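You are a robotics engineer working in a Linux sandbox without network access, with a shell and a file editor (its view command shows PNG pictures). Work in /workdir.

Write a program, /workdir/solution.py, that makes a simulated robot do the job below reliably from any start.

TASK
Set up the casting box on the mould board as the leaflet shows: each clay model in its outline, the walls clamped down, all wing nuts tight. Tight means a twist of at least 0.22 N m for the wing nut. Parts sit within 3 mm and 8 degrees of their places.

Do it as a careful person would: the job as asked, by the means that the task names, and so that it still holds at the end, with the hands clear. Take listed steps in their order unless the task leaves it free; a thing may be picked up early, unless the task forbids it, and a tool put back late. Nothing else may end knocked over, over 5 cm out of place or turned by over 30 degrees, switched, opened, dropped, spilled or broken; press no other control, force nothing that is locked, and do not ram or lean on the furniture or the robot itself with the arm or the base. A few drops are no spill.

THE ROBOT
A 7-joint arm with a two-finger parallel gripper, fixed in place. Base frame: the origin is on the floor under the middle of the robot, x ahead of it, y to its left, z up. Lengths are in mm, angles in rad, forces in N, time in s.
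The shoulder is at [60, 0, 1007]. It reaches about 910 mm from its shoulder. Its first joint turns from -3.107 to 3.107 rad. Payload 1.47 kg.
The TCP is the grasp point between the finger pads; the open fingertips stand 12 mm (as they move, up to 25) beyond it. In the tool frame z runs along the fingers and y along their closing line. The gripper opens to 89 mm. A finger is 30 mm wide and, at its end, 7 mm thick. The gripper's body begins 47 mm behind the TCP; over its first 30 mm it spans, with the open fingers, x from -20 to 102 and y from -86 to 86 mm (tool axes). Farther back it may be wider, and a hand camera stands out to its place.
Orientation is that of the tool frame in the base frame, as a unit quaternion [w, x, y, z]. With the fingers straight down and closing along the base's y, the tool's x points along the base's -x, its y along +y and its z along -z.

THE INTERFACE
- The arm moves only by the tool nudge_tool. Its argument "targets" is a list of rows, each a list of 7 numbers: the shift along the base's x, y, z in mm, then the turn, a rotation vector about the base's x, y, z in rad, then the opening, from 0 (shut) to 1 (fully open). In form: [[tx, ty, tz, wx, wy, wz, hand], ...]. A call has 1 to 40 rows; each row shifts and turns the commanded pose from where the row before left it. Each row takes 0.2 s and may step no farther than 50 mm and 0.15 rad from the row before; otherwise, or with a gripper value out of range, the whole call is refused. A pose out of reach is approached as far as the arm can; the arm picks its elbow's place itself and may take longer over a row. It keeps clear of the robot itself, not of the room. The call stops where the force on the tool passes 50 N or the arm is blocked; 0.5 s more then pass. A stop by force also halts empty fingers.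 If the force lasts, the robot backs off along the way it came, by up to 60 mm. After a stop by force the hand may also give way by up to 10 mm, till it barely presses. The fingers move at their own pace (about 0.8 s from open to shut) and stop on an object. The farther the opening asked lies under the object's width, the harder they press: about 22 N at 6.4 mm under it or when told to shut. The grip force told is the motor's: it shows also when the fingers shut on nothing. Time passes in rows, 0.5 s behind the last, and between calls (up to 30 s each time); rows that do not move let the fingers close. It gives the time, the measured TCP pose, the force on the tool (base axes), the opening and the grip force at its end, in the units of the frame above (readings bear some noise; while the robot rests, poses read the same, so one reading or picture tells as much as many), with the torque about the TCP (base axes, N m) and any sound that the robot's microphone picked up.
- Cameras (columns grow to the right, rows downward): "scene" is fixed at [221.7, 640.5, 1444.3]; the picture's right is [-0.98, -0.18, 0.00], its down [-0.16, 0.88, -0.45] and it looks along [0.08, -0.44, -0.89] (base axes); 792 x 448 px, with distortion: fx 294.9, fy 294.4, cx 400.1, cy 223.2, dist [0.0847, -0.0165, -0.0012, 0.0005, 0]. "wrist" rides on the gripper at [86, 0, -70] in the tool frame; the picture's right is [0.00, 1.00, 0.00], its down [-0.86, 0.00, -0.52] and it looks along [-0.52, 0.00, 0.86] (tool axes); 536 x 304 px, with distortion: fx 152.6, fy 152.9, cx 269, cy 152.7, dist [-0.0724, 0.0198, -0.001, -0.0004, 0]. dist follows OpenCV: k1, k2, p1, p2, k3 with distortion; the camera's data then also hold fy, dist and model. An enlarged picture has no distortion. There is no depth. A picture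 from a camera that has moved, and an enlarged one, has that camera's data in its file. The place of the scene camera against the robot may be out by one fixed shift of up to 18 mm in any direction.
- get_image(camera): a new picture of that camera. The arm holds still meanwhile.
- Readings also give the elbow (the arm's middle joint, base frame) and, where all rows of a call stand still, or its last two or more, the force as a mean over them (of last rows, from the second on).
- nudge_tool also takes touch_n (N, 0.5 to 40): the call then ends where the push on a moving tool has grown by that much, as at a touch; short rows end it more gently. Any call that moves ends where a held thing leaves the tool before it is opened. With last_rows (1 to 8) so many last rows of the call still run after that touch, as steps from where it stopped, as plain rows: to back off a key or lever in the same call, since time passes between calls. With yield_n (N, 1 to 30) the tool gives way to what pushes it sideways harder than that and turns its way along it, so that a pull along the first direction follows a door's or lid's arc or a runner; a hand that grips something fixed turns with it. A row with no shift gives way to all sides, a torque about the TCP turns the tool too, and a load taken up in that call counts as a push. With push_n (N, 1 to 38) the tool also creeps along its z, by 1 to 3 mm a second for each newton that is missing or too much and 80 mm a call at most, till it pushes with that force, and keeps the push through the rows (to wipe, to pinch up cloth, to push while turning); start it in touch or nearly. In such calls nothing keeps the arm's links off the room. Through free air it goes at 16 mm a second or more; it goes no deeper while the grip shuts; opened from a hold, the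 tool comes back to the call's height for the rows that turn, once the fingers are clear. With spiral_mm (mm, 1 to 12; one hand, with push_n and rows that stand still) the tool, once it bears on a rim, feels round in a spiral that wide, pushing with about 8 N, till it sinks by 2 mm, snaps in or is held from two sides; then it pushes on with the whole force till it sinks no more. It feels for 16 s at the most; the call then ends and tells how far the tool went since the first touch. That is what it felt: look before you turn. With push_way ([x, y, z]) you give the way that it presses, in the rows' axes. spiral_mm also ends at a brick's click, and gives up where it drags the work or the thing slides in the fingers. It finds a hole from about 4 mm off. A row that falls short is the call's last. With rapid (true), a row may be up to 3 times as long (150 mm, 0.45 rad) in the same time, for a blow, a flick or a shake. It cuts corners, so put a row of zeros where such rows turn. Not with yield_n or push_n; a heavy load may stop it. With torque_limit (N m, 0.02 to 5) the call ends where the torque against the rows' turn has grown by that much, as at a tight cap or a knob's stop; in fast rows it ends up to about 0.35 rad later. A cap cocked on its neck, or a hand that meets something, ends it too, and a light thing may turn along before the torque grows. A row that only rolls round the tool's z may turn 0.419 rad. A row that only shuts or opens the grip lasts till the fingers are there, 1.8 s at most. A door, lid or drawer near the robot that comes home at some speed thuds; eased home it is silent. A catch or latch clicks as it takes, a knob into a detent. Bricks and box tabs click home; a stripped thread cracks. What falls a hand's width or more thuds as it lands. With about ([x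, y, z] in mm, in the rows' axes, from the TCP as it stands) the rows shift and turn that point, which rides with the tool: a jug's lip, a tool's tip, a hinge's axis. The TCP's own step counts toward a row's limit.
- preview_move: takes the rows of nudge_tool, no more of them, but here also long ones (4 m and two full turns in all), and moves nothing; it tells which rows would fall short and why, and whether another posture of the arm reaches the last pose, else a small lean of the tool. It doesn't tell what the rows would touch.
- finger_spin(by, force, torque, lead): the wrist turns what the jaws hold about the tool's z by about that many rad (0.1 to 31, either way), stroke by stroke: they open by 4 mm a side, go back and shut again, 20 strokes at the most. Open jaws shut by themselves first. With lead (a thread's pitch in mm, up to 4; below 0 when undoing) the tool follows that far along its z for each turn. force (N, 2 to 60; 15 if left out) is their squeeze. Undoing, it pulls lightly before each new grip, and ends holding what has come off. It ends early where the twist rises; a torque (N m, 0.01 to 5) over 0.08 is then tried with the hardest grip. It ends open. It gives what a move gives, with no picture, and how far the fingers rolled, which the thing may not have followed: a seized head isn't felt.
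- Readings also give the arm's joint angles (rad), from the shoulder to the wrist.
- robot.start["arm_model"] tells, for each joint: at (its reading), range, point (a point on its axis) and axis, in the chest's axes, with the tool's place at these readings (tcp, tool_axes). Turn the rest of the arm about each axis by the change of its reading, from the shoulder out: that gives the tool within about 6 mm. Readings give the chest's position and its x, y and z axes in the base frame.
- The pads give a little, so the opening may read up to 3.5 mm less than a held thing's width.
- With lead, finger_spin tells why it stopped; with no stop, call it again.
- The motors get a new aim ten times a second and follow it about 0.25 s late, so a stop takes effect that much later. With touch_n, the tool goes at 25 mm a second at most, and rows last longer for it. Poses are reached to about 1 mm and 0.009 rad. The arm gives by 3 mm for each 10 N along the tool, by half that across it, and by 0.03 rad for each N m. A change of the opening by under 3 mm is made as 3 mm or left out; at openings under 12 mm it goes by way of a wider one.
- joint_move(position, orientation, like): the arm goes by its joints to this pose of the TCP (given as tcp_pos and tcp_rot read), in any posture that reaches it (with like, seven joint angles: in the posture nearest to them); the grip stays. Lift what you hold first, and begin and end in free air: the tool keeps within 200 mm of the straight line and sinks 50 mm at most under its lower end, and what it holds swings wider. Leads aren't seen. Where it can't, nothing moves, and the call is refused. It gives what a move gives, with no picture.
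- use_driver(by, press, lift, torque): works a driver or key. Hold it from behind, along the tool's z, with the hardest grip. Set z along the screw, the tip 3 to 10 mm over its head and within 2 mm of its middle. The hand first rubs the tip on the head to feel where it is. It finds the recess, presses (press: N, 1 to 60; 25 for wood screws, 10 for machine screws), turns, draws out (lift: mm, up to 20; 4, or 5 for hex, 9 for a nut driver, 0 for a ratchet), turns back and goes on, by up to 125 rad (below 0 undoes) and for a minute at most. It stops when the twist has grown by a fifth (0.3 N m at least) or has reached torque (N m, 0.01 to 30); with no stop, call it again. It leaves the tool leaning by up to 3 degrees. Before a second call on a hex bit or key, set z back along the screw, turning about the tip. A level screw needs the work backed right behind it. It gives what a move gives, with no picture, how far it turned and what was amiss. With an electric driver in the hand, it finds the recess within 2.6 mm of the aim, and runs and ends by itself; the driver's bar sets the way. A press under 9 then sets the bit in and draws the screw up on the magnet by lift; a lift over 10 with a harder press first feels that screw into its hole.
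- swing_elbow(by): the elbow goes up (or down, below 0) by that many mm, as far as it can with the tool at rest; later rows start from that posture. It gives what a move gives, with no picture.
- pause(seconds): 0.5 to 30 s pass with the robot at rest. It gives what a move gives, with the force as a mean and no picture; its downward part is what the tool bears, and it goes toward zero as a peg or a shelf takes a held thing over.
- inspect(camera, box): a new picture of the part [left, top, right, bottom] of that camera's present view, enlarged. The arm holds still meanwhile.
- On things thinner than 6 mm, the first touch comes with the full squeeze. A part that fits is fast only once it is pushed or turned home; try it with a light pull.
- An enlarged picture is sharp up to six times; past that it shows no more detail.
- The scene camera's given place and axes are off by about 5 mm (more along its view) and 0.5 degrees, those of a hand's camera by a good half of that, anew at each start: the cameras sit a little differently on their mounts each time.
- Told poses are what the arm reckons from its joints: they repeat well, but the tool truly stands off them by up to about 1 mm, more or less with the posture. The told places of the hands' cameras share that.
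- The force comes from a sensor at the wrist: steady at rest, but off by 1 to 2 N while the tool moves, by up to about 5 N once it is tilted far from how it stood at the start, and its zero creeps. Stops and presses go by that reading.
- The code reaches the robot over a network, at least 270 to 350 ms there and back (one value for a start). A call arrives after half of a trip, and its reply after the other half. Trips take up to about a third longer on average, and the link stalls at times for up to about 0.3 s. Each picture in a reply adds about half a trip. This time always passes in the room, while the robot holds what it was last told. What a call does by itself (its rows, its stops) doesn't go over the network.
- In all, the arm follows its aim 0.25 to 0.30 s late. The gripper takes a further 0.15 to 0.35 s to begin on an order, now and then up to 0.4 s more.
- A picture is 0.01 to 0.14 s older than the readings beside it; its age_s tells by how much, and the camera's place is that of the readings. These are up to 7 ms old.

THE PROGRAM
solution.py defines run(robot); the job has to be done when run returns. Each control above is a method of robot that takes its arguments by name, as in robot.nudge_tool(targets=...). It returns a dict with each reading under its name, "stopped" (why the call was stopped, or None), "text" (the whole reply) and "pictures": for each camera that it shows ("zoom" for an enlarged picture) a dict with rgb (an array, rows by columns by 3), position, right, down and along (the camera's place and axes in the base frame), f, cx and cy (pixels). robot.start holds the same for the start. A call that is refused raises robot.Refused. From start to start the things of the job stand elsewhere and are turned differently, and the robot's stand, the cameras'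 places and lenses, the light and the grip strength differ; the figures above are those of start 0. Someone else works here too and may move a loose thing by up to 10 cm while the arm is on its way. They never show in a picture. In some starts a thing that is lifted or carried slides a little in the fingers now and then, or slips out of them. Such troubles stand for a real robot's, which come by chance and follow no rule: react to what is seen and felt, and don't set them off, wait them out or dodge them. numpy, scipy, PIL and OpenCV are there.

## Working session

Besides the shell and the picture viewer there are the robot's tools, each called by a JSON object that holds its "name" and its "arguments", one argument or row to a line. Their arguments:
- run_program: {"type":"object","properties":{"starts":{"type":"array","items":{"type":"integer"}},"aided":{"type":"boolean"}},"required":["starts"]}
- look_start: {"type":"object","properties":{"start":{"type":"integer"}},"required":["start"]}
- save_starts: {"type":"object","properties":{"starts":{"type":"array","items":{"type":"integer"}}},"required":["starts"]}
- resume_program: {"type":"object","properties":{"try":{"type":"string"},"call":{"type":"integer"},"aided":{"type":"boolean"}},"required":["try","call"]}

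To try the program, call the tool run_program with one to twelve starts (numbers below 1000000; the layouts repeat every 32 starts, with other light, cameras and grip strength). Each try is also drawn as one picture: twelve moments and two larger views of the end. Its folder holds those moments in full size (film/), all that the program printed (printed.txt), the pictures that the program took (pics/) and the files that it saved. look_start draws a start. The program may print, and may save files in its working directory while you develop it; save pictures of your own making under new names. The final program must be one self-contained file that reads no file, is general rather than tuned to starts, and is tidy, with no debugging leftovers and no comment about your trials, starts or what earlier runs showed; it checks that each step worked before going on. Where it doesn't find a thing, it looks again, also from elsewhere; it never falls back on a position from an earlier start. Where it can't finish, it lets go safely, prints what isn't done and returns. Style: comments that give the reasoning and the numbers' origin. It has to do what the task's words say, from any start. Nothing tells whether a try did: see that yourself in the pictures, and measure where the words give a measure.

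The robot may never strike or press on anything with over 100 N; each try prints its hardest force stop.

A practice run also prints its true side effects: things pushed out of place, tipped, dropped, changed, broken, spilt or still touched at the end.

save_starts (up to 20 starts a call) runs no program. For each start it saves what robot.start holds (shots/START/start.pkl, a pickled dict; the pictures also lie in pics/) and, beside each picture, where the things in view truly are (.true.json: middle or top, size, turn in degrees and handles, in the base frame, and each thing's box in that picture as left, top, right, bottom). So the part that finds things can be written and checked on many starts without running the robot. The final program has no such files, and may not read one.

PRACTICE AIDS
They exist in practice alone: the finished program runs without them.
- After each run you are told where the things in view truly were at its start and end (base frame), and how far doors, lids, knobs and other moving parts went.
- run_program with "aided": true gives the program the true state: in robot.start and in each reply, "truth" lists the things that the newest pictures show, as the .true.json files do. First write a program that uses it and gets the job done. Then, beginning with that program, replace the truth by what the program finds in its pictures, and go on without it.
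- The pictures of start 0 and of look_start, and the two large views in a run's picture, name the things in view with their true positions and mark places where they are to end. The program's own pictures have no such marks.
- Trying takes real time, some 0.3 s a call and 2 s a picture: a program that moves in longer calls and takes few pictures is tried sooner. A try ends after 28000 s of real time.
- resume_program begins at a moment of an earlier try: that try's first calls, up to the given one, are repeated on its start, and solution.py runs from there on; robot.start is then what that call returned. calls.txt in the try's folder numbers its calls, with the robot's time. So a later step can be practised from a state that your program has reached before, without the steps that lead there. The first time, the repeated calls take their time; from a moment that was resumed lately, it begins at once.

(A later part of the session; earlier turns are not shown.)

```bash
cd /workdir && cat dev/p3.py dev/p4.py
```

```text
# ---------------------------------------------------------------------------
# The hand and the arm.
# ---------------------------------------------------------------------------
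FULL_GAP = 88.7
FINGERS_DOWN = pose(turn=(0, np.pi, 0))
STILL = np.zeros(6)    # a row that doesn't move


def tip_length(gap):
    """How far the fingertips stand beyond the TCP: they swing on 55 mm links, from 12 out to 25 mm."""
    return np.sqrt(55.0 ** 2 - (gap / 2 - 8.9) ** 2) - 30.0


def box_points(x, y, z, step):
    """Points on the faces of a box, at most step apart."""
    axes = [np.linspace(a, b, int(abs(b - a) / step) + 2) for a, b in (x, y, z)]
    points = np.stack(np.meshgrid(*axes), -1).reshape(-1, 3)
    return points[(np.isclose(points, points.min(0)) | np.isclose(points, points.max(0))).any(1)]


def finger_boxes(gap):
    """A finger is 32 mm wide, 7 mm thick over its last 18 mm and 12 mm thick above."""
    tip = tip_length(gap)
    return [((-16, 16), (side * gap / 2, side * (gap / 2 + thick)), (tip - top, tip - bottom))
            for side in (1, -1) for thick, bottom, top in ((7, 0, 18), (12, 18, 45))]


@functools.lru_cache(None)
def finger_shape(gap):
    return Shape([(rect(*x, *y), *z) for x, y, z in finger_boxes(gap)], step=20)


@functools.lru_cache(None)
def finger_points(gap):
    return np.vstack([box_points(*box, 3.0) for box in finger_boxes(gap)])


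@functools.lru_cache(None)
def body_points(gap):
    """The rest of the hand in the tool frame, as measured in pictures of it."""
    tip = tip_length(gap)
    boxes = [((-22, 22), (-51, 51), (-90, -47)), ((-37, 37), (-51, 51), (-190, -90)),
             ((-57, -34), (-30, 30), (-120, -78)),    # the cable box
             ((69, 107), (-19, 19), (-103, -64)), ((37, 90), (-10, 10), (-150, -95))]    # camera and bracket
    boxes += [((-14, 14), (side * gap / 2, side * (gap / 2 + out)), (tip - 90, tip - above))    # the links
              for side in (1, -1) for out, above in ((20, 42), (31, 56), (42, 68))]
    return np.vstack([box_points(*box, 10.0) for box in boxes])


# The last links, in the tool frame with the wrist at 0: the sixth joint lies 247 mm behind
# the TCP and 76 mm toward the robot.
WRIST_POINTS = np.vstack([box_points((-45, 45), (-45, 45), (-290, -190), 12.0),
                          box_points((-121, -45), (-75, 75), (-292, -202), 12.0)])


class Failed(Exception):
    """A step didn't work."""


class Arm:
    def __init__(self, robot):
        self.robot = robot
        self._read(robot.start)
        self.aim = self.T
        self.hand = min(1.0, self.gap / FULL_GAP)
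        model, chest = robot.start["arm_model"], np.array(robot.start["chest position"])
        self.zero, self.limits = np.array(model["at"]), np.array(model["range"])
        self.points, self.axes = np.array(model["point"]) + chest, unit(model["axis"])
        self.shoulder = self.points[0]
        self.home = pose(np.array(model["tcp"]) + chest)
        self.home[:3, :3] = Rotation.from_matrix(np.array(model["tool_axes"]).T).as_matrix()

    def _read(self, reply):
        w, x, y, z = reply["tcp_rot"]
        self.T = pose(reply["tcp_pos"], Rotation.from_quat([x, y, z, w]).as_rotvec())
        self.gap, self.joints = reply["finger_gap"], np.array(reply["joint angles"])
        self.force, self.torque = np.array(reply["force"]), np.array(reply["wrist_torque"])
        self.stopped, self.text = reply["stopped"], reply["text"]
        return reply

    def call(self, control, **arguments):
        try:
            return self._read(getattr(self.robot, control)(**arguments))
        except self.robot.Refused as refusal:
            raise Failed(f"the robot refused a move ({refusal})") from refusal

    # A tool pose is described by the bearing, radius and height of the TCP about the shoulder,
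    # the wrist's angle, and the lean from the vertical. Paths that are straight in these
    # keep the same distance from the robot and never cross the wrist's end stop.
    def polar(self, T):
        x, y = T[:2, 3] - self.shoulder[:2]
        bearing, axis = np.arctan2(y, x), np.cross(-UP, T[:3, 2])
        lean = unit(axis) * np.arctan2(np.linalg.norm(axis), -T[2, 2])
        yaw = yaw_of(pose(turn=-lean) @ T @ FINGERS_DOWN)
        return np.r_[bearing, np.hypot(x, y), T[2, 3], wrap(bearing - yaw - np.pi), lean[:2]]

    def cartesian(self, polar):
        bearing, radius, z, wrist, *lean = polar
        x, y = self.shoulder[:2] + radius * np.array([np.cos(bearing), np.sin(bearing)])
        return pose((x, y, z), (*lean, 0)) @ flat(0, 0, 0, bearing - wrist - np.pi) @ FINGERS_DOWN

    def radius(self, point):
        return np.linalg.norm(point[:2] - self.shoulder[:2])

    def posture(self, T):
        """The joints for a tool pose with the elbow straight up (third joint at 0); None if out of reach."""
        bearing, radius, _, wrist, *_ = self.polar(T)
        bend = np.interp(radius, (200, 700), (2.9, 0.9))
        q = np.array([bearing, 1.35 - 0.6 * bend, 0, bend, 0, 1.0, wrist])
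        for _ in range(25):
            turns = Rotation.from_rotvec(self.axes * (q - self.zero)[:, None]).as_matrix()
            chain, axes, points = np.eye(4), [], []
            for R, axis, point in zip(turns, self.axes, self.points):
                axes.append(chain[:3, :3] @ axis)
                points.append(apply(chain, point))
                chain = chain @ np.vstack([np.c_[R, point - R @ point], (0, 0, 0, 1)])
            tool = chain @ self.home
            # Lengths count in units of 300 mm, about a link, to be of a size with the angles.
            error = difference(T, tool, np.eye(3)) / (300, 300, 300, 1, 1, 1)
            if np.linalg.norm(error) < 1e-3:
                inside = (q > self.limits[:, 0] + 0.02).all() and (q < self.limits[:, 1] - 0.02).all()
                return q if inside and q[3] > 0.6 else None    # the arm is stretched straight at 0.4
            J = np.c_[np.cross(axes, tool[:3, 3] - points) / 300, axes].T
            J[:, 2] = 0
            q = q + np.clip(J.T @ np.linalg.solve(J @ J.T + 1e-3 * np.eye(6), error), -0.4, 0.4)
        return None

    def path(self, start, target, step=45.0, turn=0.135):
        """The poses after start on the way to target."""
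        a, b = self.polar(start), self.polar(target)
        b[0] = a[0] + wrap(b[0] - a[0])
        length = np.linalg.norm(target[:3, 3] - start[:3, 3])
        if length < 80 and np.linalg.norm(rotvec(target @ inv(start))) < 0.3:
            way = difference(target, start, np.eye(3))
            n = int(max(length / step, np.linalg.norm(way[3:]) / turn)) + 1
            return [stepped(start, way * (i + 1) / n, np.eye(3)) for i in range(n)]
        d = b - a
        length = np.linalg.norm([d[0] * max(a[1], b[1]), d[1], d[2]])
        n = int(max(length / step, np.hypot(d[0] - d[3], 1.5 * np.linalg.norm(d[4:])) / turn) * 1.05) + 1
        return [self.cartesian(a + d * (i + 1) / n) for i in range(n)]

    def rows(self, steps, gaps=None, **options):
        """Runs steps of the commanded pose, each with its own opening if gaps are given."""
        hands = np.clip(np.divide(gaps, FULL_GAP), 0, 1) if gaps else [self.hand] * len(steps)
        rows = [[*map(float, step), float(hand)] for step, hand in zip(steps, hands)]
        for i in range(0, len(rows), 40):
            self.call("nudge_tool", targets=rows[i:i + 40], **options)
            self.hand = rows[i:i + 40][-1][6]
            if self.stopped:
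                self.aim = self.T
                break
            for row in rows[i:i + 40]:
                self.aim = stepped(self.aim, np.array(row[:6]), np.eye(3))

    def follow(self, poses, rest=2, **options):
        """Moves through the poses; rest rows at the end let the lagging motors arrive."""
        steps = [difference(b, a, np.eye(3)) for a, b in zip([self.aim] + poses, poses)]
        self.rows(steps + [STILL] * rest, **options)

    def move(self, target, step=45.0, turn=0.135, **options):
        self.follow(self.path(self.aim, target, step, turn), **options)

    def error(self, target):
        way = difference(target, self.T, np.eye(3))
        return np.linalg.norm(way[:3]), np.linalg.norm(way[3:])

    def settle(self):
        """At rest in free air the tool is where it was told to go, give or take 0.5 mm: this keeps aim true."""
        self.aim = stepped(self.aim, 0.3 * difference(self.T, self.aim, np.eye(3)), np.eye(3))

    def set_gap(self, gap):
        self.rows([STILL] * 2, [gap] * 2)

    def straighten(self, target):
        """Goes to target by the joints, ending with the elbow over the arm's plane."""
        q = self.posture(target)
        if q is not None:
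            x, y, z, w = Rotation.from_matrix(target[:3, :3]).as_quat()
            with contextlib.suppress(Failed):    # the posture only helps, so a refusal does no harm
                self.call("joint_move", position=target[:3, 3].tolist(), orientation=[w, x, y, z], like=q.tolist())
                self.aim = self.T


# ---------------------------------------------------------------------------
# Finding the board, and calibrating the hand camera on it.
# ---------------------------------------------------------------------------
TABLE_HEIGHTS = (710.0, 740.0, 770.0)    # what work tables measure; the board's size tells the true one


def plan_view(picture, image, frame, half, step):
    """The image as it lies on the xy plane of a frame, and its pixels per mm there (0 out of view)."""
    x, y = np.meshgrid(*(np.arange(-h, h + 0.01, step) for h in half))
    points = apply(frame, np.dstack([x, y, 0 * x]))
    return picture.sample(image, picture.project(points)), picture.shows(points, 2) * picture.pixels_per_mm(points)


def spot_board(picture, around, reach):
    """The best match of a white plate with four grey grooves in a wide picture: (correlation, pose)."""
    step, half = 5.0, 215.0
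    whiteness = np.sqrt(picture.rgb.min(2).astype(np.float32))
    x, y = np.meshgrid(*[np.arange(-half, half + 0.01, step / 2)] * 2)
    best = (-1.0, None)
    for z in np.add(TABLE_HEIGHTS, BOARD_THICK):
        view, seen = plan_view(picture, whiteness, flat(*around[:2], z), [reach + half] * 2, step)
        view = np.where(seen, view, np.median(whiteness)).astype(np.float32)
        for yaw in np.radians(np.arange(0, 180, 4)):
            u, v = np.abs(x * np.cos(yaw) + y * np.sin(yaw)), np.abs(y * np.cos(yaw) - x * np.sin(yaw))
            beyond = np.maximum(u - BOARD_HALF[0], v - BOARD_HALF[1])
            groove = (np.abs(u - GROOVE_X) < GROOVE_HALF) | (np.abs(v - GROOVE_Y) < GROOVE_HALF)
            plate = cv2.GaussianBlur((beyond < 0) * (1 - 0.5 * groove), (0, 0), 1)[::2, ::2]
            area = beyond[::2, ::2] < 14    # the plate and a dark rim of table round it
            plate = (plate - plate[area].mean()) * area
            match, mean, square = (cv2.matchTemplate(image, kernel.astype(np.float32), cv2.TM_CCORR)
                                   for image, kernel in ((view, plate), (view, area / area.sum()),
                                                         (view * view, area / area.sum())))
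            match /= np.linalg.norm(plate) * np.sqrt(area.sum() * (square - mean * mean).clip(1))
            _, score, _, cell = cv2.minMaxLoc(match)
            if score > best[0]:
                best = score, flat(*(around[:2] + step * np.array(cell) - reach), z, yaw)
    return best


def fit_outlines(picture, guesses, reach):
    """The board's pose as one close picture shows it, if it lies within reach of one of the guesses."""
    shifts = grid((1, 0, 0), (0, 1, 0), reach, reach, 1.5)
    fits = [refine(OUTLINES, T, [picture], (8, 8, 15, 0.02, 0.02, 0.1), reaches=(3.5, 2.5, 1.8, 1.2, 0.8, 0.6))
            for T in sweep(OUTLINES, guesses, shifts, [picture], 1.0, keep=4)]
    return max(fits, key=lambda fit: fit.support)


def calibrate(pictures, boards):
    """The camera's correction and the board's pose with which all pictures agree.

    boards: the board's pose as each picture shows it without a correction.
    """
    start = flat(*np.mean([T[:3, 3] for T in boards], axis=0), yaw_of(boards[0]))
    matches = []
    for picture, T in zip(pictures, boards):
        points = apply(T, OUTLINES.point)
        uv, normals, weight = picture.find_edges(points, OUTLINES.tangent @ T[:3, :3].T, 0.6, lines=True)
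        good = (weight > 0.3) & picture.shows(points, 4)
        matches.append((picture, OUTLINES.point[good], uv[good],
                        normals[good] / picture.pixels_per_mm(points[good])[:, None]))

    def unpack(x):
        return pose(x[:3], x[3:6]), stepped(start, x[6:], np.eye(3))

    def misses(x):
        correction, board = unpack(x)
        out = []
        for picture, points, uv, normals in matches:
            picture.correct(correction)
            out.append(((picture.project(apply(board, points)) - uv) * normals).sum(1))
        return np.concatenate(out)

    # The board lies level: its two tilts stay at 0.
    free = np.delete(np.eye(12), (9, 10), axis=1) * ([1] * 3 + [0.01] * 3 + [1] * 3 + [0.01])
    solution = optimize.least_squares(lambda x: misses(free @ x), np.zeros(10), loss="soft_l1", f_scale=0.3)
    return (*unpack(free @ solution.x), np.sqrt(np.mean(misses(free @ solution.x) ** 2)))


# ---------------------------------------------------------------------------
# Finding things that rest on a level surface: their outlines are matched against
# a plan view of the pictures' edges, and the best matches are fitted in full.
# ---------------------------------------------------------------------------
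PLAN_STEP = 1.5


class Rest:
    """One way for a shape to rest on a surface at z = 0, centred on the z axis."""

    def __init__(self, kind, turn=np.eye(4), period=2 * np.pi, level=None):
        """period: the turn about the vertical after which it looks the same.

        level: the height of the edges to match, if it isn't that of most edges that show from above.
        """
        shape, R = SHAPES[kind], turn[:3, :3]
        x, y, _ = apply(turn, shape.middle)
        self.T = shifted(turn, (-x, -y, -apply(turn, shape.vertices)[:, 2].min()))
        if level == 0:
            edges = np.flatnonzero(shape.point[:, 2] < 0.1)
        else:
            edges = shape.edges_from(apply(inv(self.T), (1, 2, 5000)))
            edges = edges[np.maximum(shape.face_a[edges] @ R[2], shape.face_b[edges] @ R[2]) > 0.1]
        points, tangents = apply(self.T, shape.point[edges]), shape.tangent[edges] @ R.T
        self.level = 2 * round(np.median(points[:, 2]) / 2) if level is None else level
        near = (np.abs(points[:, 2] - self.level) < 8) & (np.abs(tangents[:, 2]) < 0.7)
        self.points = points[near] @ (1, 1j, 0)
        self.ways = np.exp(2j * np.angle(tangents[near] @ (1, 1j, 0)))
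        # Turns are tried so finely that the outline's tips move by 3 mm.
        self.yaws = np.linspace(0, period, int(period * np.abs(self.points).max() / 3) + 1, endpoint=False)


def shadow(things, eye, frame, half):
    """The cells of a plan view that things cover as seen from the eye, with a rim of 2 mm."""
    mask = np.zeros([int(2 * h / PLAN_STEP) + 1 for h in half[::-1]], np.uint8)
    eye = apply(inv(frame), eye)
    for shape, T in things:
        for corners in shape.corners:
            corners = apply(inv(frame) @ T, corners)
            flattened = eye[:2] + (corners - eye)[:, :2] * eye[2] / (eye[2] - corners[:, 2:]).clip(20)
            cv2.fillConvexPoly(mask, cv2.convexHull(np.round((flattened + half) / PLAN_STEP).astype(np.int32)), 1)
    return cv2.dilate(mask, np.ones((3, 3), np.uint8)) > 0


def edge_field(pictures, frame, half, known):
    """The edges on a frame's plane as complex numbers: strength from 0 to 1, and twice their direction."""
    total, weights = 0, 1e-9
    for picture in pictures:
        tone, scale = plan_view(picture, picture.tone, frame, half, PLAN_STEP)
        gx, gy = (cv2.Sobel(tone, -1, i, 1 - i, scale=1 / 8) for i in (1, 0))
        field = ((gy - 1j * gx) ** 2).sum(2)
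        strength = np.sqrt(np.abs(field)) + 1e-6
        # Where pictures overlap, the one with the finest pixels counts most.
        weight = scale ** 4 * ~shadow(picture.screens + known, picture.eye, frame, half)
        total, weights = total + weight * field / strength / (strength + 0.3), weights + weight
    return ndimage.gaussian_filter(total / weights, 0.8).astype(np.complex64)


class Search:
    """Looks for shapes on the plane of a frame, within half (x, y) of its origin, beside the known things."""

    def __init__(self, pictures, frame, half, known):
        self.pictures, self.frame, self.half = pictures, frame, np.array(half, float)
        # What lies under the plane is background.
        self.known = [(shape, T) for shape, T in known if apply(T, shape.vertices)[:, 2].max() > frame[2, 3] + 1]
        self.spectra = {}

    def matches(self, rest, keep):
        """The poses at which the outline matches best, with their scores."""
        if rest.level not in self.spectra:
            field = edge_field(self.pictures, self.frame @ flat(0, 0, rest.level), self.half, self.known)
            self.spectra[rest.level] = fft.fft2(field, [fft.next_fast_len(n) for n in field.shape])
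        spectrum = self.spectra[rest.level]
        best, best_yaw = np.zeros(spectrum.shape, np.float32), np.zeros(spectrum.shape, np.float32)
        for yaw in rest.yaws:
            cells = np.round(-rest.points * np.exp(1j * yaw) / PLAN_STEP)
            template = np.zeros_like(spectrum)
            np.add.at(template, (cells.imag.astype(int) % best.shape[0], cells.real.astype(int) % best.shape[1]),
                      np.conj(rest.ways * np.exp(2j * yaw)) / len(cells))
            score = fft.ifft2(fft.fft2(template) * spectrum).real
            best_yaw[score > best] = yaw
            best = np.maximum(best, score)
        found = []
        for _ in range(keep):
            _, score, _, (x, y) = cv2.minMaxLoc(best)
            place = flat(*(PLAN_STEP * np.array((x, y)) - self.half), 0, best_yaw[y, x])
            found.append((score, self.frame @ place @ rest.T))
            # A long thing also matches all along itself.
            axes = int(max(6, rest.points.real.max() / 2.5) / PLAN_STEP), int(5 / PLAN_STEP)
            cv2.ellipse(best, (x, y), axes, float(np.degrees(best_yaw[y, x])), 0, 360, 0, -1)
        return [(score, T) for score, T in found if score > 0.08]

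    def find(self, kind, keep, tilt=0.003):
        """The best matches of a kind of thing, which may be off level by tilt, as (merit, fitted pose).

        The merit adds half the match's score to the fit's support: the true thing gets 0.8 to 1.3.
        """
        shape, fits = SHAPES[kind], []
        for rest in RESTS[kind]:
            for score, T in self.matches(rest, keep):
                picture = max(self.pictures, key=lambda p: len(shape.edges_seen(T, p, self.known)) ** 2
                              * p.pixels_per_mm(T[:3, 3]))
                fit = refine(shape, T, [picture], (5, 5, 0.3 + 20 * tilt, tilt, tilt, 0.2), screens=self.known,
                             reaches=(3.5, 2.5, 1.8, 1.2, 0.8, 0.6))
                # A thing of which less than half is in view can't be told from a look-alike.
                in_view = min(1, 2 * fit.count / len(shape.edges_from(apply(inv(fit.T), picture.eye))))
                fits.append((fit.support * in_view + score / 2, fit.T))
        return fits


# A nut that lies on its side rolls onto one wing, by 14.7 degrees. One that has fallen
# may also lie on both wing tips and the hub's rim, with its axis dipping by 32.7 degrees.
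NUT_DIP = 0.57
RESTS = {name: [Rest(name, period=np.pi if name == "leaf" else 2 * np.pi)] for name in MODELS}
RESTS.update({
    "long wall": [Rest("long wall", period=np.pi)],
    "short wall": [Rest("short wall", period=np.pi)],
    "bar": [Rest("bar", period=np.pi)],
    "washer": [Rest("washer", period=0)],
    "nut": [Rest("nut", pose(turn=(0, roll, 0)) @ STANDING) for roll in (0.257, -0.257)]
           + [Rest("nut", pose(turn=(NUT_DIP, 0, 0)) @ STANDING),
              Rest("nut", period=np.pi, level=16)],    # midway between the tops of hub and wings
    "leaflet": [Rest("leaflet", flat(0, 0, 0, yaw), np.pi, level=0) for yaw in (0, np.pi)],
    "tub": [Rest("tub", period=0, level=0)],
})
```

```bash
cd /workdir && cat dev/p5.py dev/p6.py
```

```text
# ---------------------------------------------------------------------------
# What stands on the table, and how the hand can take it.
# ---------------------------------------------------------------------------
# As an obstacle the leaflet is a stair, so that the hand may work close to its foot.
# The tub is given 12 mm more: it is seen from afar, and is as high as the hand's wide parts.
BULKS = {
    "leaflet": Shape([(rect(-210, 210, 126 * z / 269 - 97, 97), 0, z + 27) for z in range(0, 269, 27)], step=200),
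    "tub": Shape([(oval(0, 0, 78.5), 0, 125)], step=200),
}
ROBOT_COLUMN = Shape([(oval(0, 0, 80, sides=12), 0, 400)], step=200)


class Thing:
    def __init__(self, kind, T):
        self.kind, self.shape, self.T = kind, SHAPES[kind], T
        self.bulk = BULKS.get(kind, self.shape)
        self.long = self.shape.radius > 60
        self.placed = False
        self.bad_grasps = []

    @property
    def centre(self):
        return apply(self.T, self.shape.middle)

    @property
    def foot(self):
        return apply(self.T, self.shape.vertices)[:, 2].min()

    def let_go(self, T, level):
        """Takes the pose in which it ends when it is let go at T on a level surface."""
        self.T = T
        if upright(self):
            self.T = flat(*T[:2, 3], level, yaw_of(T))


class Heights:
    """The highest top within a margin of each square millimetre of the table."""
    HALF = 1000

    def __init__(self, things, floor, margin):
        self.corner = floor[:2] - self.HALF
        self.map = np.full((2 * self.HALF,) * 2, floor[2], np.float32)
        prisms = [apply(T, corners) for shape, T in things for corners in shape.corners]
        for corners in sorted(prisms, key=lambda c: c[:, 2].max()):
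            hull = np.round(16 * cv2.convexHull((corners[:, :2] - self.corner).astype(np.float32))).astype(np.int32)
            top = float(max(floor[2], corners[:, 2].max()))
            cv2.fillConvexPoly(self.map, hull, top, shift=4)
            cv2.polylines(self.map, [hull], True, top, int(2 * margin), shift=4)

    def room(self, points):
        """How far the points could sink."""
        x, y = np.round(points[:, :2] - self.corner).astype(int).clip(0, 2 * self.HALF - 1).T
        return (points[:, 2] - self.map[y, x]).min()


class Bench:
    def __init__(self, board, shoulder):
        self.board, self.things, self.rack, self.clutter = board, [], [], []
        self.table = board[2, 3] - BOARD_THICK
        self.floor = np.r_[shoulder[:2], self.table]
        self.fixtures = [(BOARD, board)] + [(STUD, board @ flat(x, y, 0)) for x, y in STUDS]
        # The table is known to be there wherever things have stood on it, and between those places.
        self.ground = box(BOARD.vertices, board, 0)[:, :2]

    def add(self, thing):
        self.things.append(thing)
        self.ground = np.vstack([self.ground, apply(thing.T, thing.shape.vertices)[:, :2]])

    def on_table(self, points, margin):
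        hull = cv2.convexHull(self.ground.astype(np.float32))
        return all(cv2.pointPolygonTest(hull, (float(x), float(y)), True) > margin for x, y, _ in points)

    def loose(self, kind=None):
        return [t for t in self.things if not t.placed and t.kind in KIT and kind in (None, t.kind)]

    def part_at(self, kind, place):
        """The part of this kind that has been put at a place on the board, or None."""
        goal = (self.board @ place)[:2, 3]
        return next((t for t in self.things if t.placed and t.kind == kind and np.linalg.norm(t.T[:2, 3] - goal) < 10),
                    None)

    def screens(self, without=None):
        return self.fixtures + [(t.shape, t.T) for t in self.things if t is not without]

    def heights(self, margin, without=None):
        things = [(t.bulk, t.T) for t in self.things if t is not without] + [(ROBOT_COLUMN, flat(*self.floor))]
        # A model's place counts as filled even before it is, for the sake of its pegs.
        pegs = [(SHAPES[name], self.board @ KIT[name][0]) for name in MODELS if not without or name != without.kind]
        return Heights(self.fixtures + self.rack + self.clutter + things + pegs, self.floor, margin)


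def closing_lines(thing):
    """Where level jaws meet the thing at two points straight across from each other, so that it won't turn.

    Gives frames under the middle of those points, with y along the closing line, and the widths.
    """
    points = apply(thing.T, thing.shape.point)
    for turn in np.radians(np.arange(0, 360, 5)):
        frame = flat(*thing.centre[:2], thing.foot, yaw_of(thing.T) + turn)
        x, y, _ = apply(inv(frame), points).T
        a, b = np.meshgrid(x[y > y.max() - 0.25], x[y < y.min() + 0.25])
        # Of the pairs that face each other within 5 degrees, the one nearest the thing's middle.
        middles = (a + b)[np.abs(a - b) < 0.09 * np.ptp(y)] / 2
        if len(middles) and np.ptp(y) < (26 if thing.long else 50):
            yield frame @ flat(middles[np.abs(middles).argmin()], (y.max() + y.min()) / 2, 0), np.ptp(y)


class Grasp:
    def __init__(self, thing, line, width, offset=0.0, lean=(0.0, 0.0), play=7.0):
        """offset: of the fingers along their width. lean: about tool x and y. play: of each open finger."""
        self.width, self.gap = width, width + 2 * play
        T = line @ FINGERS_DOWN @ pose(turn=(*lean, 0)) @ pose((offset, 0, -tip_length(width)))
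        self.fingers = np.vstack([finger_points(round(width)), finger_points(round(self.gap))])
        self.T = shifted(T, UP * (line[2, 3] + tip_height(thing) - apply(T, self.fingers)[:, 2].min()))
        self.hold = inv(self.T) @ thing.T    # the thing's pose in the tool frame
        # Narrow grips through the thing's middle, with the middle of the pads, hold best.
        astray = np.linalg.norm(line[:2, 3] - thing.centre[:2])
        self.cost = width / 20 + astray / 4 + abs(offset) / thing.shape.radius * 2 + (7 - play) / 4
        self.cost += 5 * sum(abs(wrap(yaw_of(self.T) - yaw, np.pi)) < 0.3 for yaw in thing.bad_grasps)


def tip_height(thing):
    """How far over a thing's foot the fingertips end."""
    if thing.kind == "nut":
        return 3.0 if upright(thing) else 0.6    # a lying nut's lower wing is only 4 mm high
    if "wall" in thing.kind:
        return 30.0    # above the rack's ribs
    return 1.2 if thing.kind == "washer" else 2.0


def upright(thing):
    return lean_of(thing.T) < 0.7    # a nut's balance point, on the rim of its foot, is at 40 degrees


def dipping(nut):
    return lean_of(nut.T) > np.pi / 2 + NUT_DIP / 2


def placing_grasps(thing):
    """Upright grasps from which the thing can go straight to its place."""
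    if thing.kind == "nut":
        return hub_grasps(thing)
    # Long things are held a little toward the camera's end, which brings a slot or hole into its view.
    offsets = {"long wall": [15], "short wall": [15], "bar": [25]}.get(thing.kind, [0, 5, -5, 10, -10])
    return [Grasp(thing, line, width, offset, play=play) for line, width in closing_lines(thing)
            for offset in offsets for play in (7, 4)]


def hub_grasps(nut):
    """Grasps across a standing nut's hub, with its wings between the fingers: so it can't twist out of them."""
    return [Grasp(nut, flat(*nut.T[:2, 3], nut.foot, yaw_of(nut.T) + half), 2 * NUT_HUB, play=play)
            for half in (0, np.pi) for play in (7, 4)]


def tipping_grasps(nut):
    """Grasps across a lying nut's wing ends, with the fingers' edge 8 mm from its foot and the camera beyond."""
    x, y, _ = axis = nut.T[:3, 2]
    line = flat(*(nut.T[:3, 3] + 15.5 * axis)[:2], nut.foot, np.arctan2(-y, -x))
    return [Grasp(nut, line, NUT_SPAN - 0.5, 10 if dipping(nut) else 8.5, play=play) for play in (7, 4)]


def both_ways(along, across):
    """The turns about tool x and y that lean the hand by these angles about its closing line and across it."""
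    return {(a * across, b * along) for a in (1, -1) for b in (1, -1)}


def fetching_grasps(thing, along, across):
    """Any grasps that lean by these angles."""
    lines, grasps = list(closing_lines(thing)), []
    if thing.kind == "nut" and not upright(thing):
        # Along its axis a lying nut is 21 mm wide, or 16 where the jaws meet only one wing and turn it.
        x, y, _ = thing.T[:3, 2]
        lines += [(flat(*thing.centre[:2], thing.foot, np.arctan2(y, x) + side * np.pi / 2), 18.5 + 2 * dipping(thing))
                  for side in (1, -1)]
    for line, width in lines:
        for lean in both_ways(along, across):
            if thing.long:
                offsets = [0, 40, -40] + [75, -75] * bool(across)
            else:    # a leaning finger reaches down with one corner only, so the thing is taken 3 mm from that
                offsets = [13 * np.sign(lean[1])] if along else [0, 6, -6, 12, -12]
            grasps += [Grasp(thing, line, width, offset, lean, play) for offset in offsets for play in (6, 3.5)]
    return grasps


# ---------------------------------------------------------------------------
# Looking and moving among the things.
# ---------------------------------------------------------------------------
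# The camera's line to what it is aimed at, in the tool frame: nearly along the fingers and well clear of them.
SIGHT = np.array([-0.17, 0, 1])
WRIST_LIMIT = 2.75    # the joint ends at 3.05 and drifts by up to 0.3 against this angle


class NoWay(Failed):
    """A move wasn't begun."""


class Worker:
    def __init__(self, robot):
        self.arm = Arm(robot)
        self.pictures = robot.start["pictures"]
        self.mount = inv(self.arm.T) @ told_camera(self.pictures["wrist"])
        self.correction = np.eye(4)
        self.ceiling = self.pictures["scene"]["position"][2] - 60    # the scene camera hangs over the table
        self.bench = None
        self.held = self.hold = self.width = None    # the thing in the jaws, its pose there, its width

    def hand_points(self, T, gap):
        wrist = apply(flat(0, 0, 0, -self.arm.polar(T)[3]), WRIST_POINTS)
        return apply(T, np.vstack([body_points(round(gap)), wrist]))

    def moving_points(self, T):
        """Points all over the hand, with the tool at T, and over what it holds."""
        points = [self.hand_points(T, self.arm.gap), apply(T, finger_points(round(self.arm.gap))[::3])]
        return np.vstack(points + ([apply(T @ self.hold, self.held.shape.point)] if self.held else []))

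    def reaches(self, T, in_passing=False):
        """Whether the arm gets to T with its wrist bent (a straight wrist may flip) and under the ceiling.

        Poses in passing have looser limits, so that there is a way between any two that are within the strict ones.
        """
        q, slack = self.arm.posture(T), float(in_passing)
        return (q is not None and q[5] > 0.33 - 0.13 * slack
                and abs(self.arm.polar(T)[3]) < WRIST_LIMIT + 0.1 + 0.05 * slack
                and self.hand_points(T, 0)[:, 2].max() < self.ceiling + 20 * slack)

    def routes(self, start, target):
        """Up, across and down: level with the higher end first, and drawn in toward the robot if need be."""
        def over(T, z):
            poses = (shifted(T, UP * rise) for rise in np.arange(z - T[2, 3], 0, -15))
            return next(filter(self.reaches, poses), T)

        ends = [self.arm.polar(T) for T in (start, target)]
        low, high = sorted(end[2] for end in ends)
        for z in [*np.arange(high, self.ceiling - 200, 15), *np.arange(high - 20, low, -20)]:
            first, last = over(start, z), over(target, z)
            for radius in (np.inf, 620, 500, 380):
                if radius == np.inf or radius < max(end[1] for end in ends):
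                    middle = [self.arm.cartesian([end[0], min(end[1], radius), z, *end[3:]]) for end in ends]
                    corners = [start, first, *middle, last, target]
                    yield [(a, b) for a, b in zip(corners, corners[1:]) if not np.allclose(a, b, atol=1e-3)]
        yield [(start, target)]

    def travel(self, target):
        """Goes to target by a way that keeps 12 mm beside and 10 mm above everything."""
        arm, heights = self.arm, self.bench.heights(12, self.held)

        def lift(T):    # straight up from a free pose is free
            return any(np.allclose(T[:2], end[:2], atol=1e-3) and T[2, 3] > end[2, 3] - 0.1
                       for end in (arm.aim, target))

        for legs in self.routes(arm.aim, target):
            poses = [T for a, b in legs for T in arm.path(a, b, 14, 0.06) if not lift(T)]
            if (all(heights.room(self.moving_points(T)) > 10 for T in poses)
                    and all(self.reaches(T, in_passing=True) for T in poses[::4])):
                # The motors lag, so a row of rest keeps them from cutting a corner.
                arm.follow([T for a, b in legs for T in arm.path(a, b) + [b]], rest=1)
                return self.arrive(target)
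        raise NoWay("there is no free way for the hand")

    def move(self, target, step=20.0):
        self.arm.move(target, step)
        self.arrive(target)

    def rise(self, height):
        self.move(shifted(self.arm.aim, UP * height), 15 if self.held else 30)

    def arrive(self, target):
        arm, stopped = self.arm, self.arm.stopped
        self.check_grip()
        distance, angle = arm.error(target)
        if stopped or distance > 5 or angle > 0.04:
            arm.aim = arm.T
            raise Failed(f"the arm didn't arrive: {stopped or 'it fell short'}")
        arm.settle()

    def lower(self, target, step, touch):
        """Goes straight down to target's height or until it touches; gives how far above that it ended."""
        arm, start = self.arm, self.arm.aim
        arm.move(shifted(start, UP * (target[2, 3] - start[2, 3])), step, touch_n=touch)
        if arm.stopped:    # a touch leaves the commanded pose on the line that it came down
            arm.aim = shifted(start, UP * (arm.T[2, 3] - start[2, 3]))
        self.check_grip()
        return arm.T[2, 3] - target[2, 3]

    def check_grip(self):
        arm, thing = self.arm, self.held
        if not thing:
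            return
        thing.T = arm.T @ self.hold
        if arm.stopped and "force" not in arm.stopped:
            arm.set_gap(0)    # gives empty fingers the time to shut
        if arm.gap < 2.5:    # less than a nut's wing, the thinnest thing here
            fall = self.bench.heights(1, thing).room(apply(thing.T, thing.shape.vertices))
            self.held, thing.T = None, shifted(thing.T, -UP * max(fall, 0))
            raise Failed(f"the {thing.kind} slipped out of the fingers")
        if arm.gap < self.width - 6:
            self.width = arm.gap
            raise Failed(f"the {thing.kind} has turned in the fingers")

    def look(self, points):
        """An enlarged picture from the hand camera that holds these points."""
        arm, camera = self.arm, self.arm.T @ self.mount
        lens = Picture({**self.pictures["wrist"], **dict(zip(("right", "down", "along", "position"), camera[:3].T))},
                       self.correction)
        size = np.array(lens.rgb.shape[1::-1])
        pixels = lens.project(points).clip(0, size)
        half = size / 2 * np.clip(((np.ptp(pixels, axis=0) + 4) / size).max(), 1 / 6, 1)
        middle = np.clip((pixels.min(0) + pixels.max(0)) / 2, half, size - half)
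        reply = arm.robot.inspect(camera="wrist", box=[round(v) for v in (*(middle - half), *(middle + half))])
        # The fingers are drawn 1 mm wide of their places, lest they hide the edges that they touch.
        return Picture(reply["pictures"]["zoom"], self.correction, [(finger_shape(round(arm.gap + 2)), arm.T)])

    def tool_pose(self, point, wrist, out=0.0, side=0.0):
        """The pose with the TCP at a point, leaning outward and sideways by these angles."""
        bearing, radius, z, *_ = self.arm.polar(flat(*point) @ FINGERS_DOWN)
        c, s = np.cos(bearing), np.sin(bearing)
        return self.arm.cartesian([bearing, radius, z, wrist, out * s + side * c, side * s - out * c])

    def view_pose(self, point, height, wrist, out=0.0, side=0.0):
        """The tool pose from which the camera looks at a point from that height above it."""
        T = self.tool_pose(point, wrist, out, side)
        ray = T[:3, :3] @ SIGHT
        return shifted(T, ray * height / ray[2] - T[:3, :3] @ self.mount[:3, 3])

    def go_to_view(self, point, height, wrist=0.0, out=0.0):
        """Travels to the free view of a point that is most like the one asked for."""
        heights = self.bench.heights(14)
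        options = sorted(itertools.product((1, 0.87, 0.75, 1.25, 1.5), {wrist, 0, 1.2, -1.2, 2.3, -2.3},
                                           np.arange(-0.36, 0.9, 0.12)),
                         key=lambda o: abs(o[0] - 1) + abs(o[1] - wrist) / 2 + abs(o[2] - out))
        poses = (self.view_pose(point, height * scale, turn, lean) for scale, turn, lean in options)
        free = (T for T in poses if heights.room(self.moving_points(T)) > 15 and self.reaches(T))
        for T in itertools.islice(free, 6):
            with contextlib.suppress(NoWay):
                self.travel(T)
                # Each move lets the elbow drift sideways a little, which eats up reach.
                if abs(self.arm.joints[2]) > 0.3 and heights.room(self.moving_points(T)) > 40:
                    self.arm.straighten(T)
                return
        raise NoWay("there is no free place for the camera")
```

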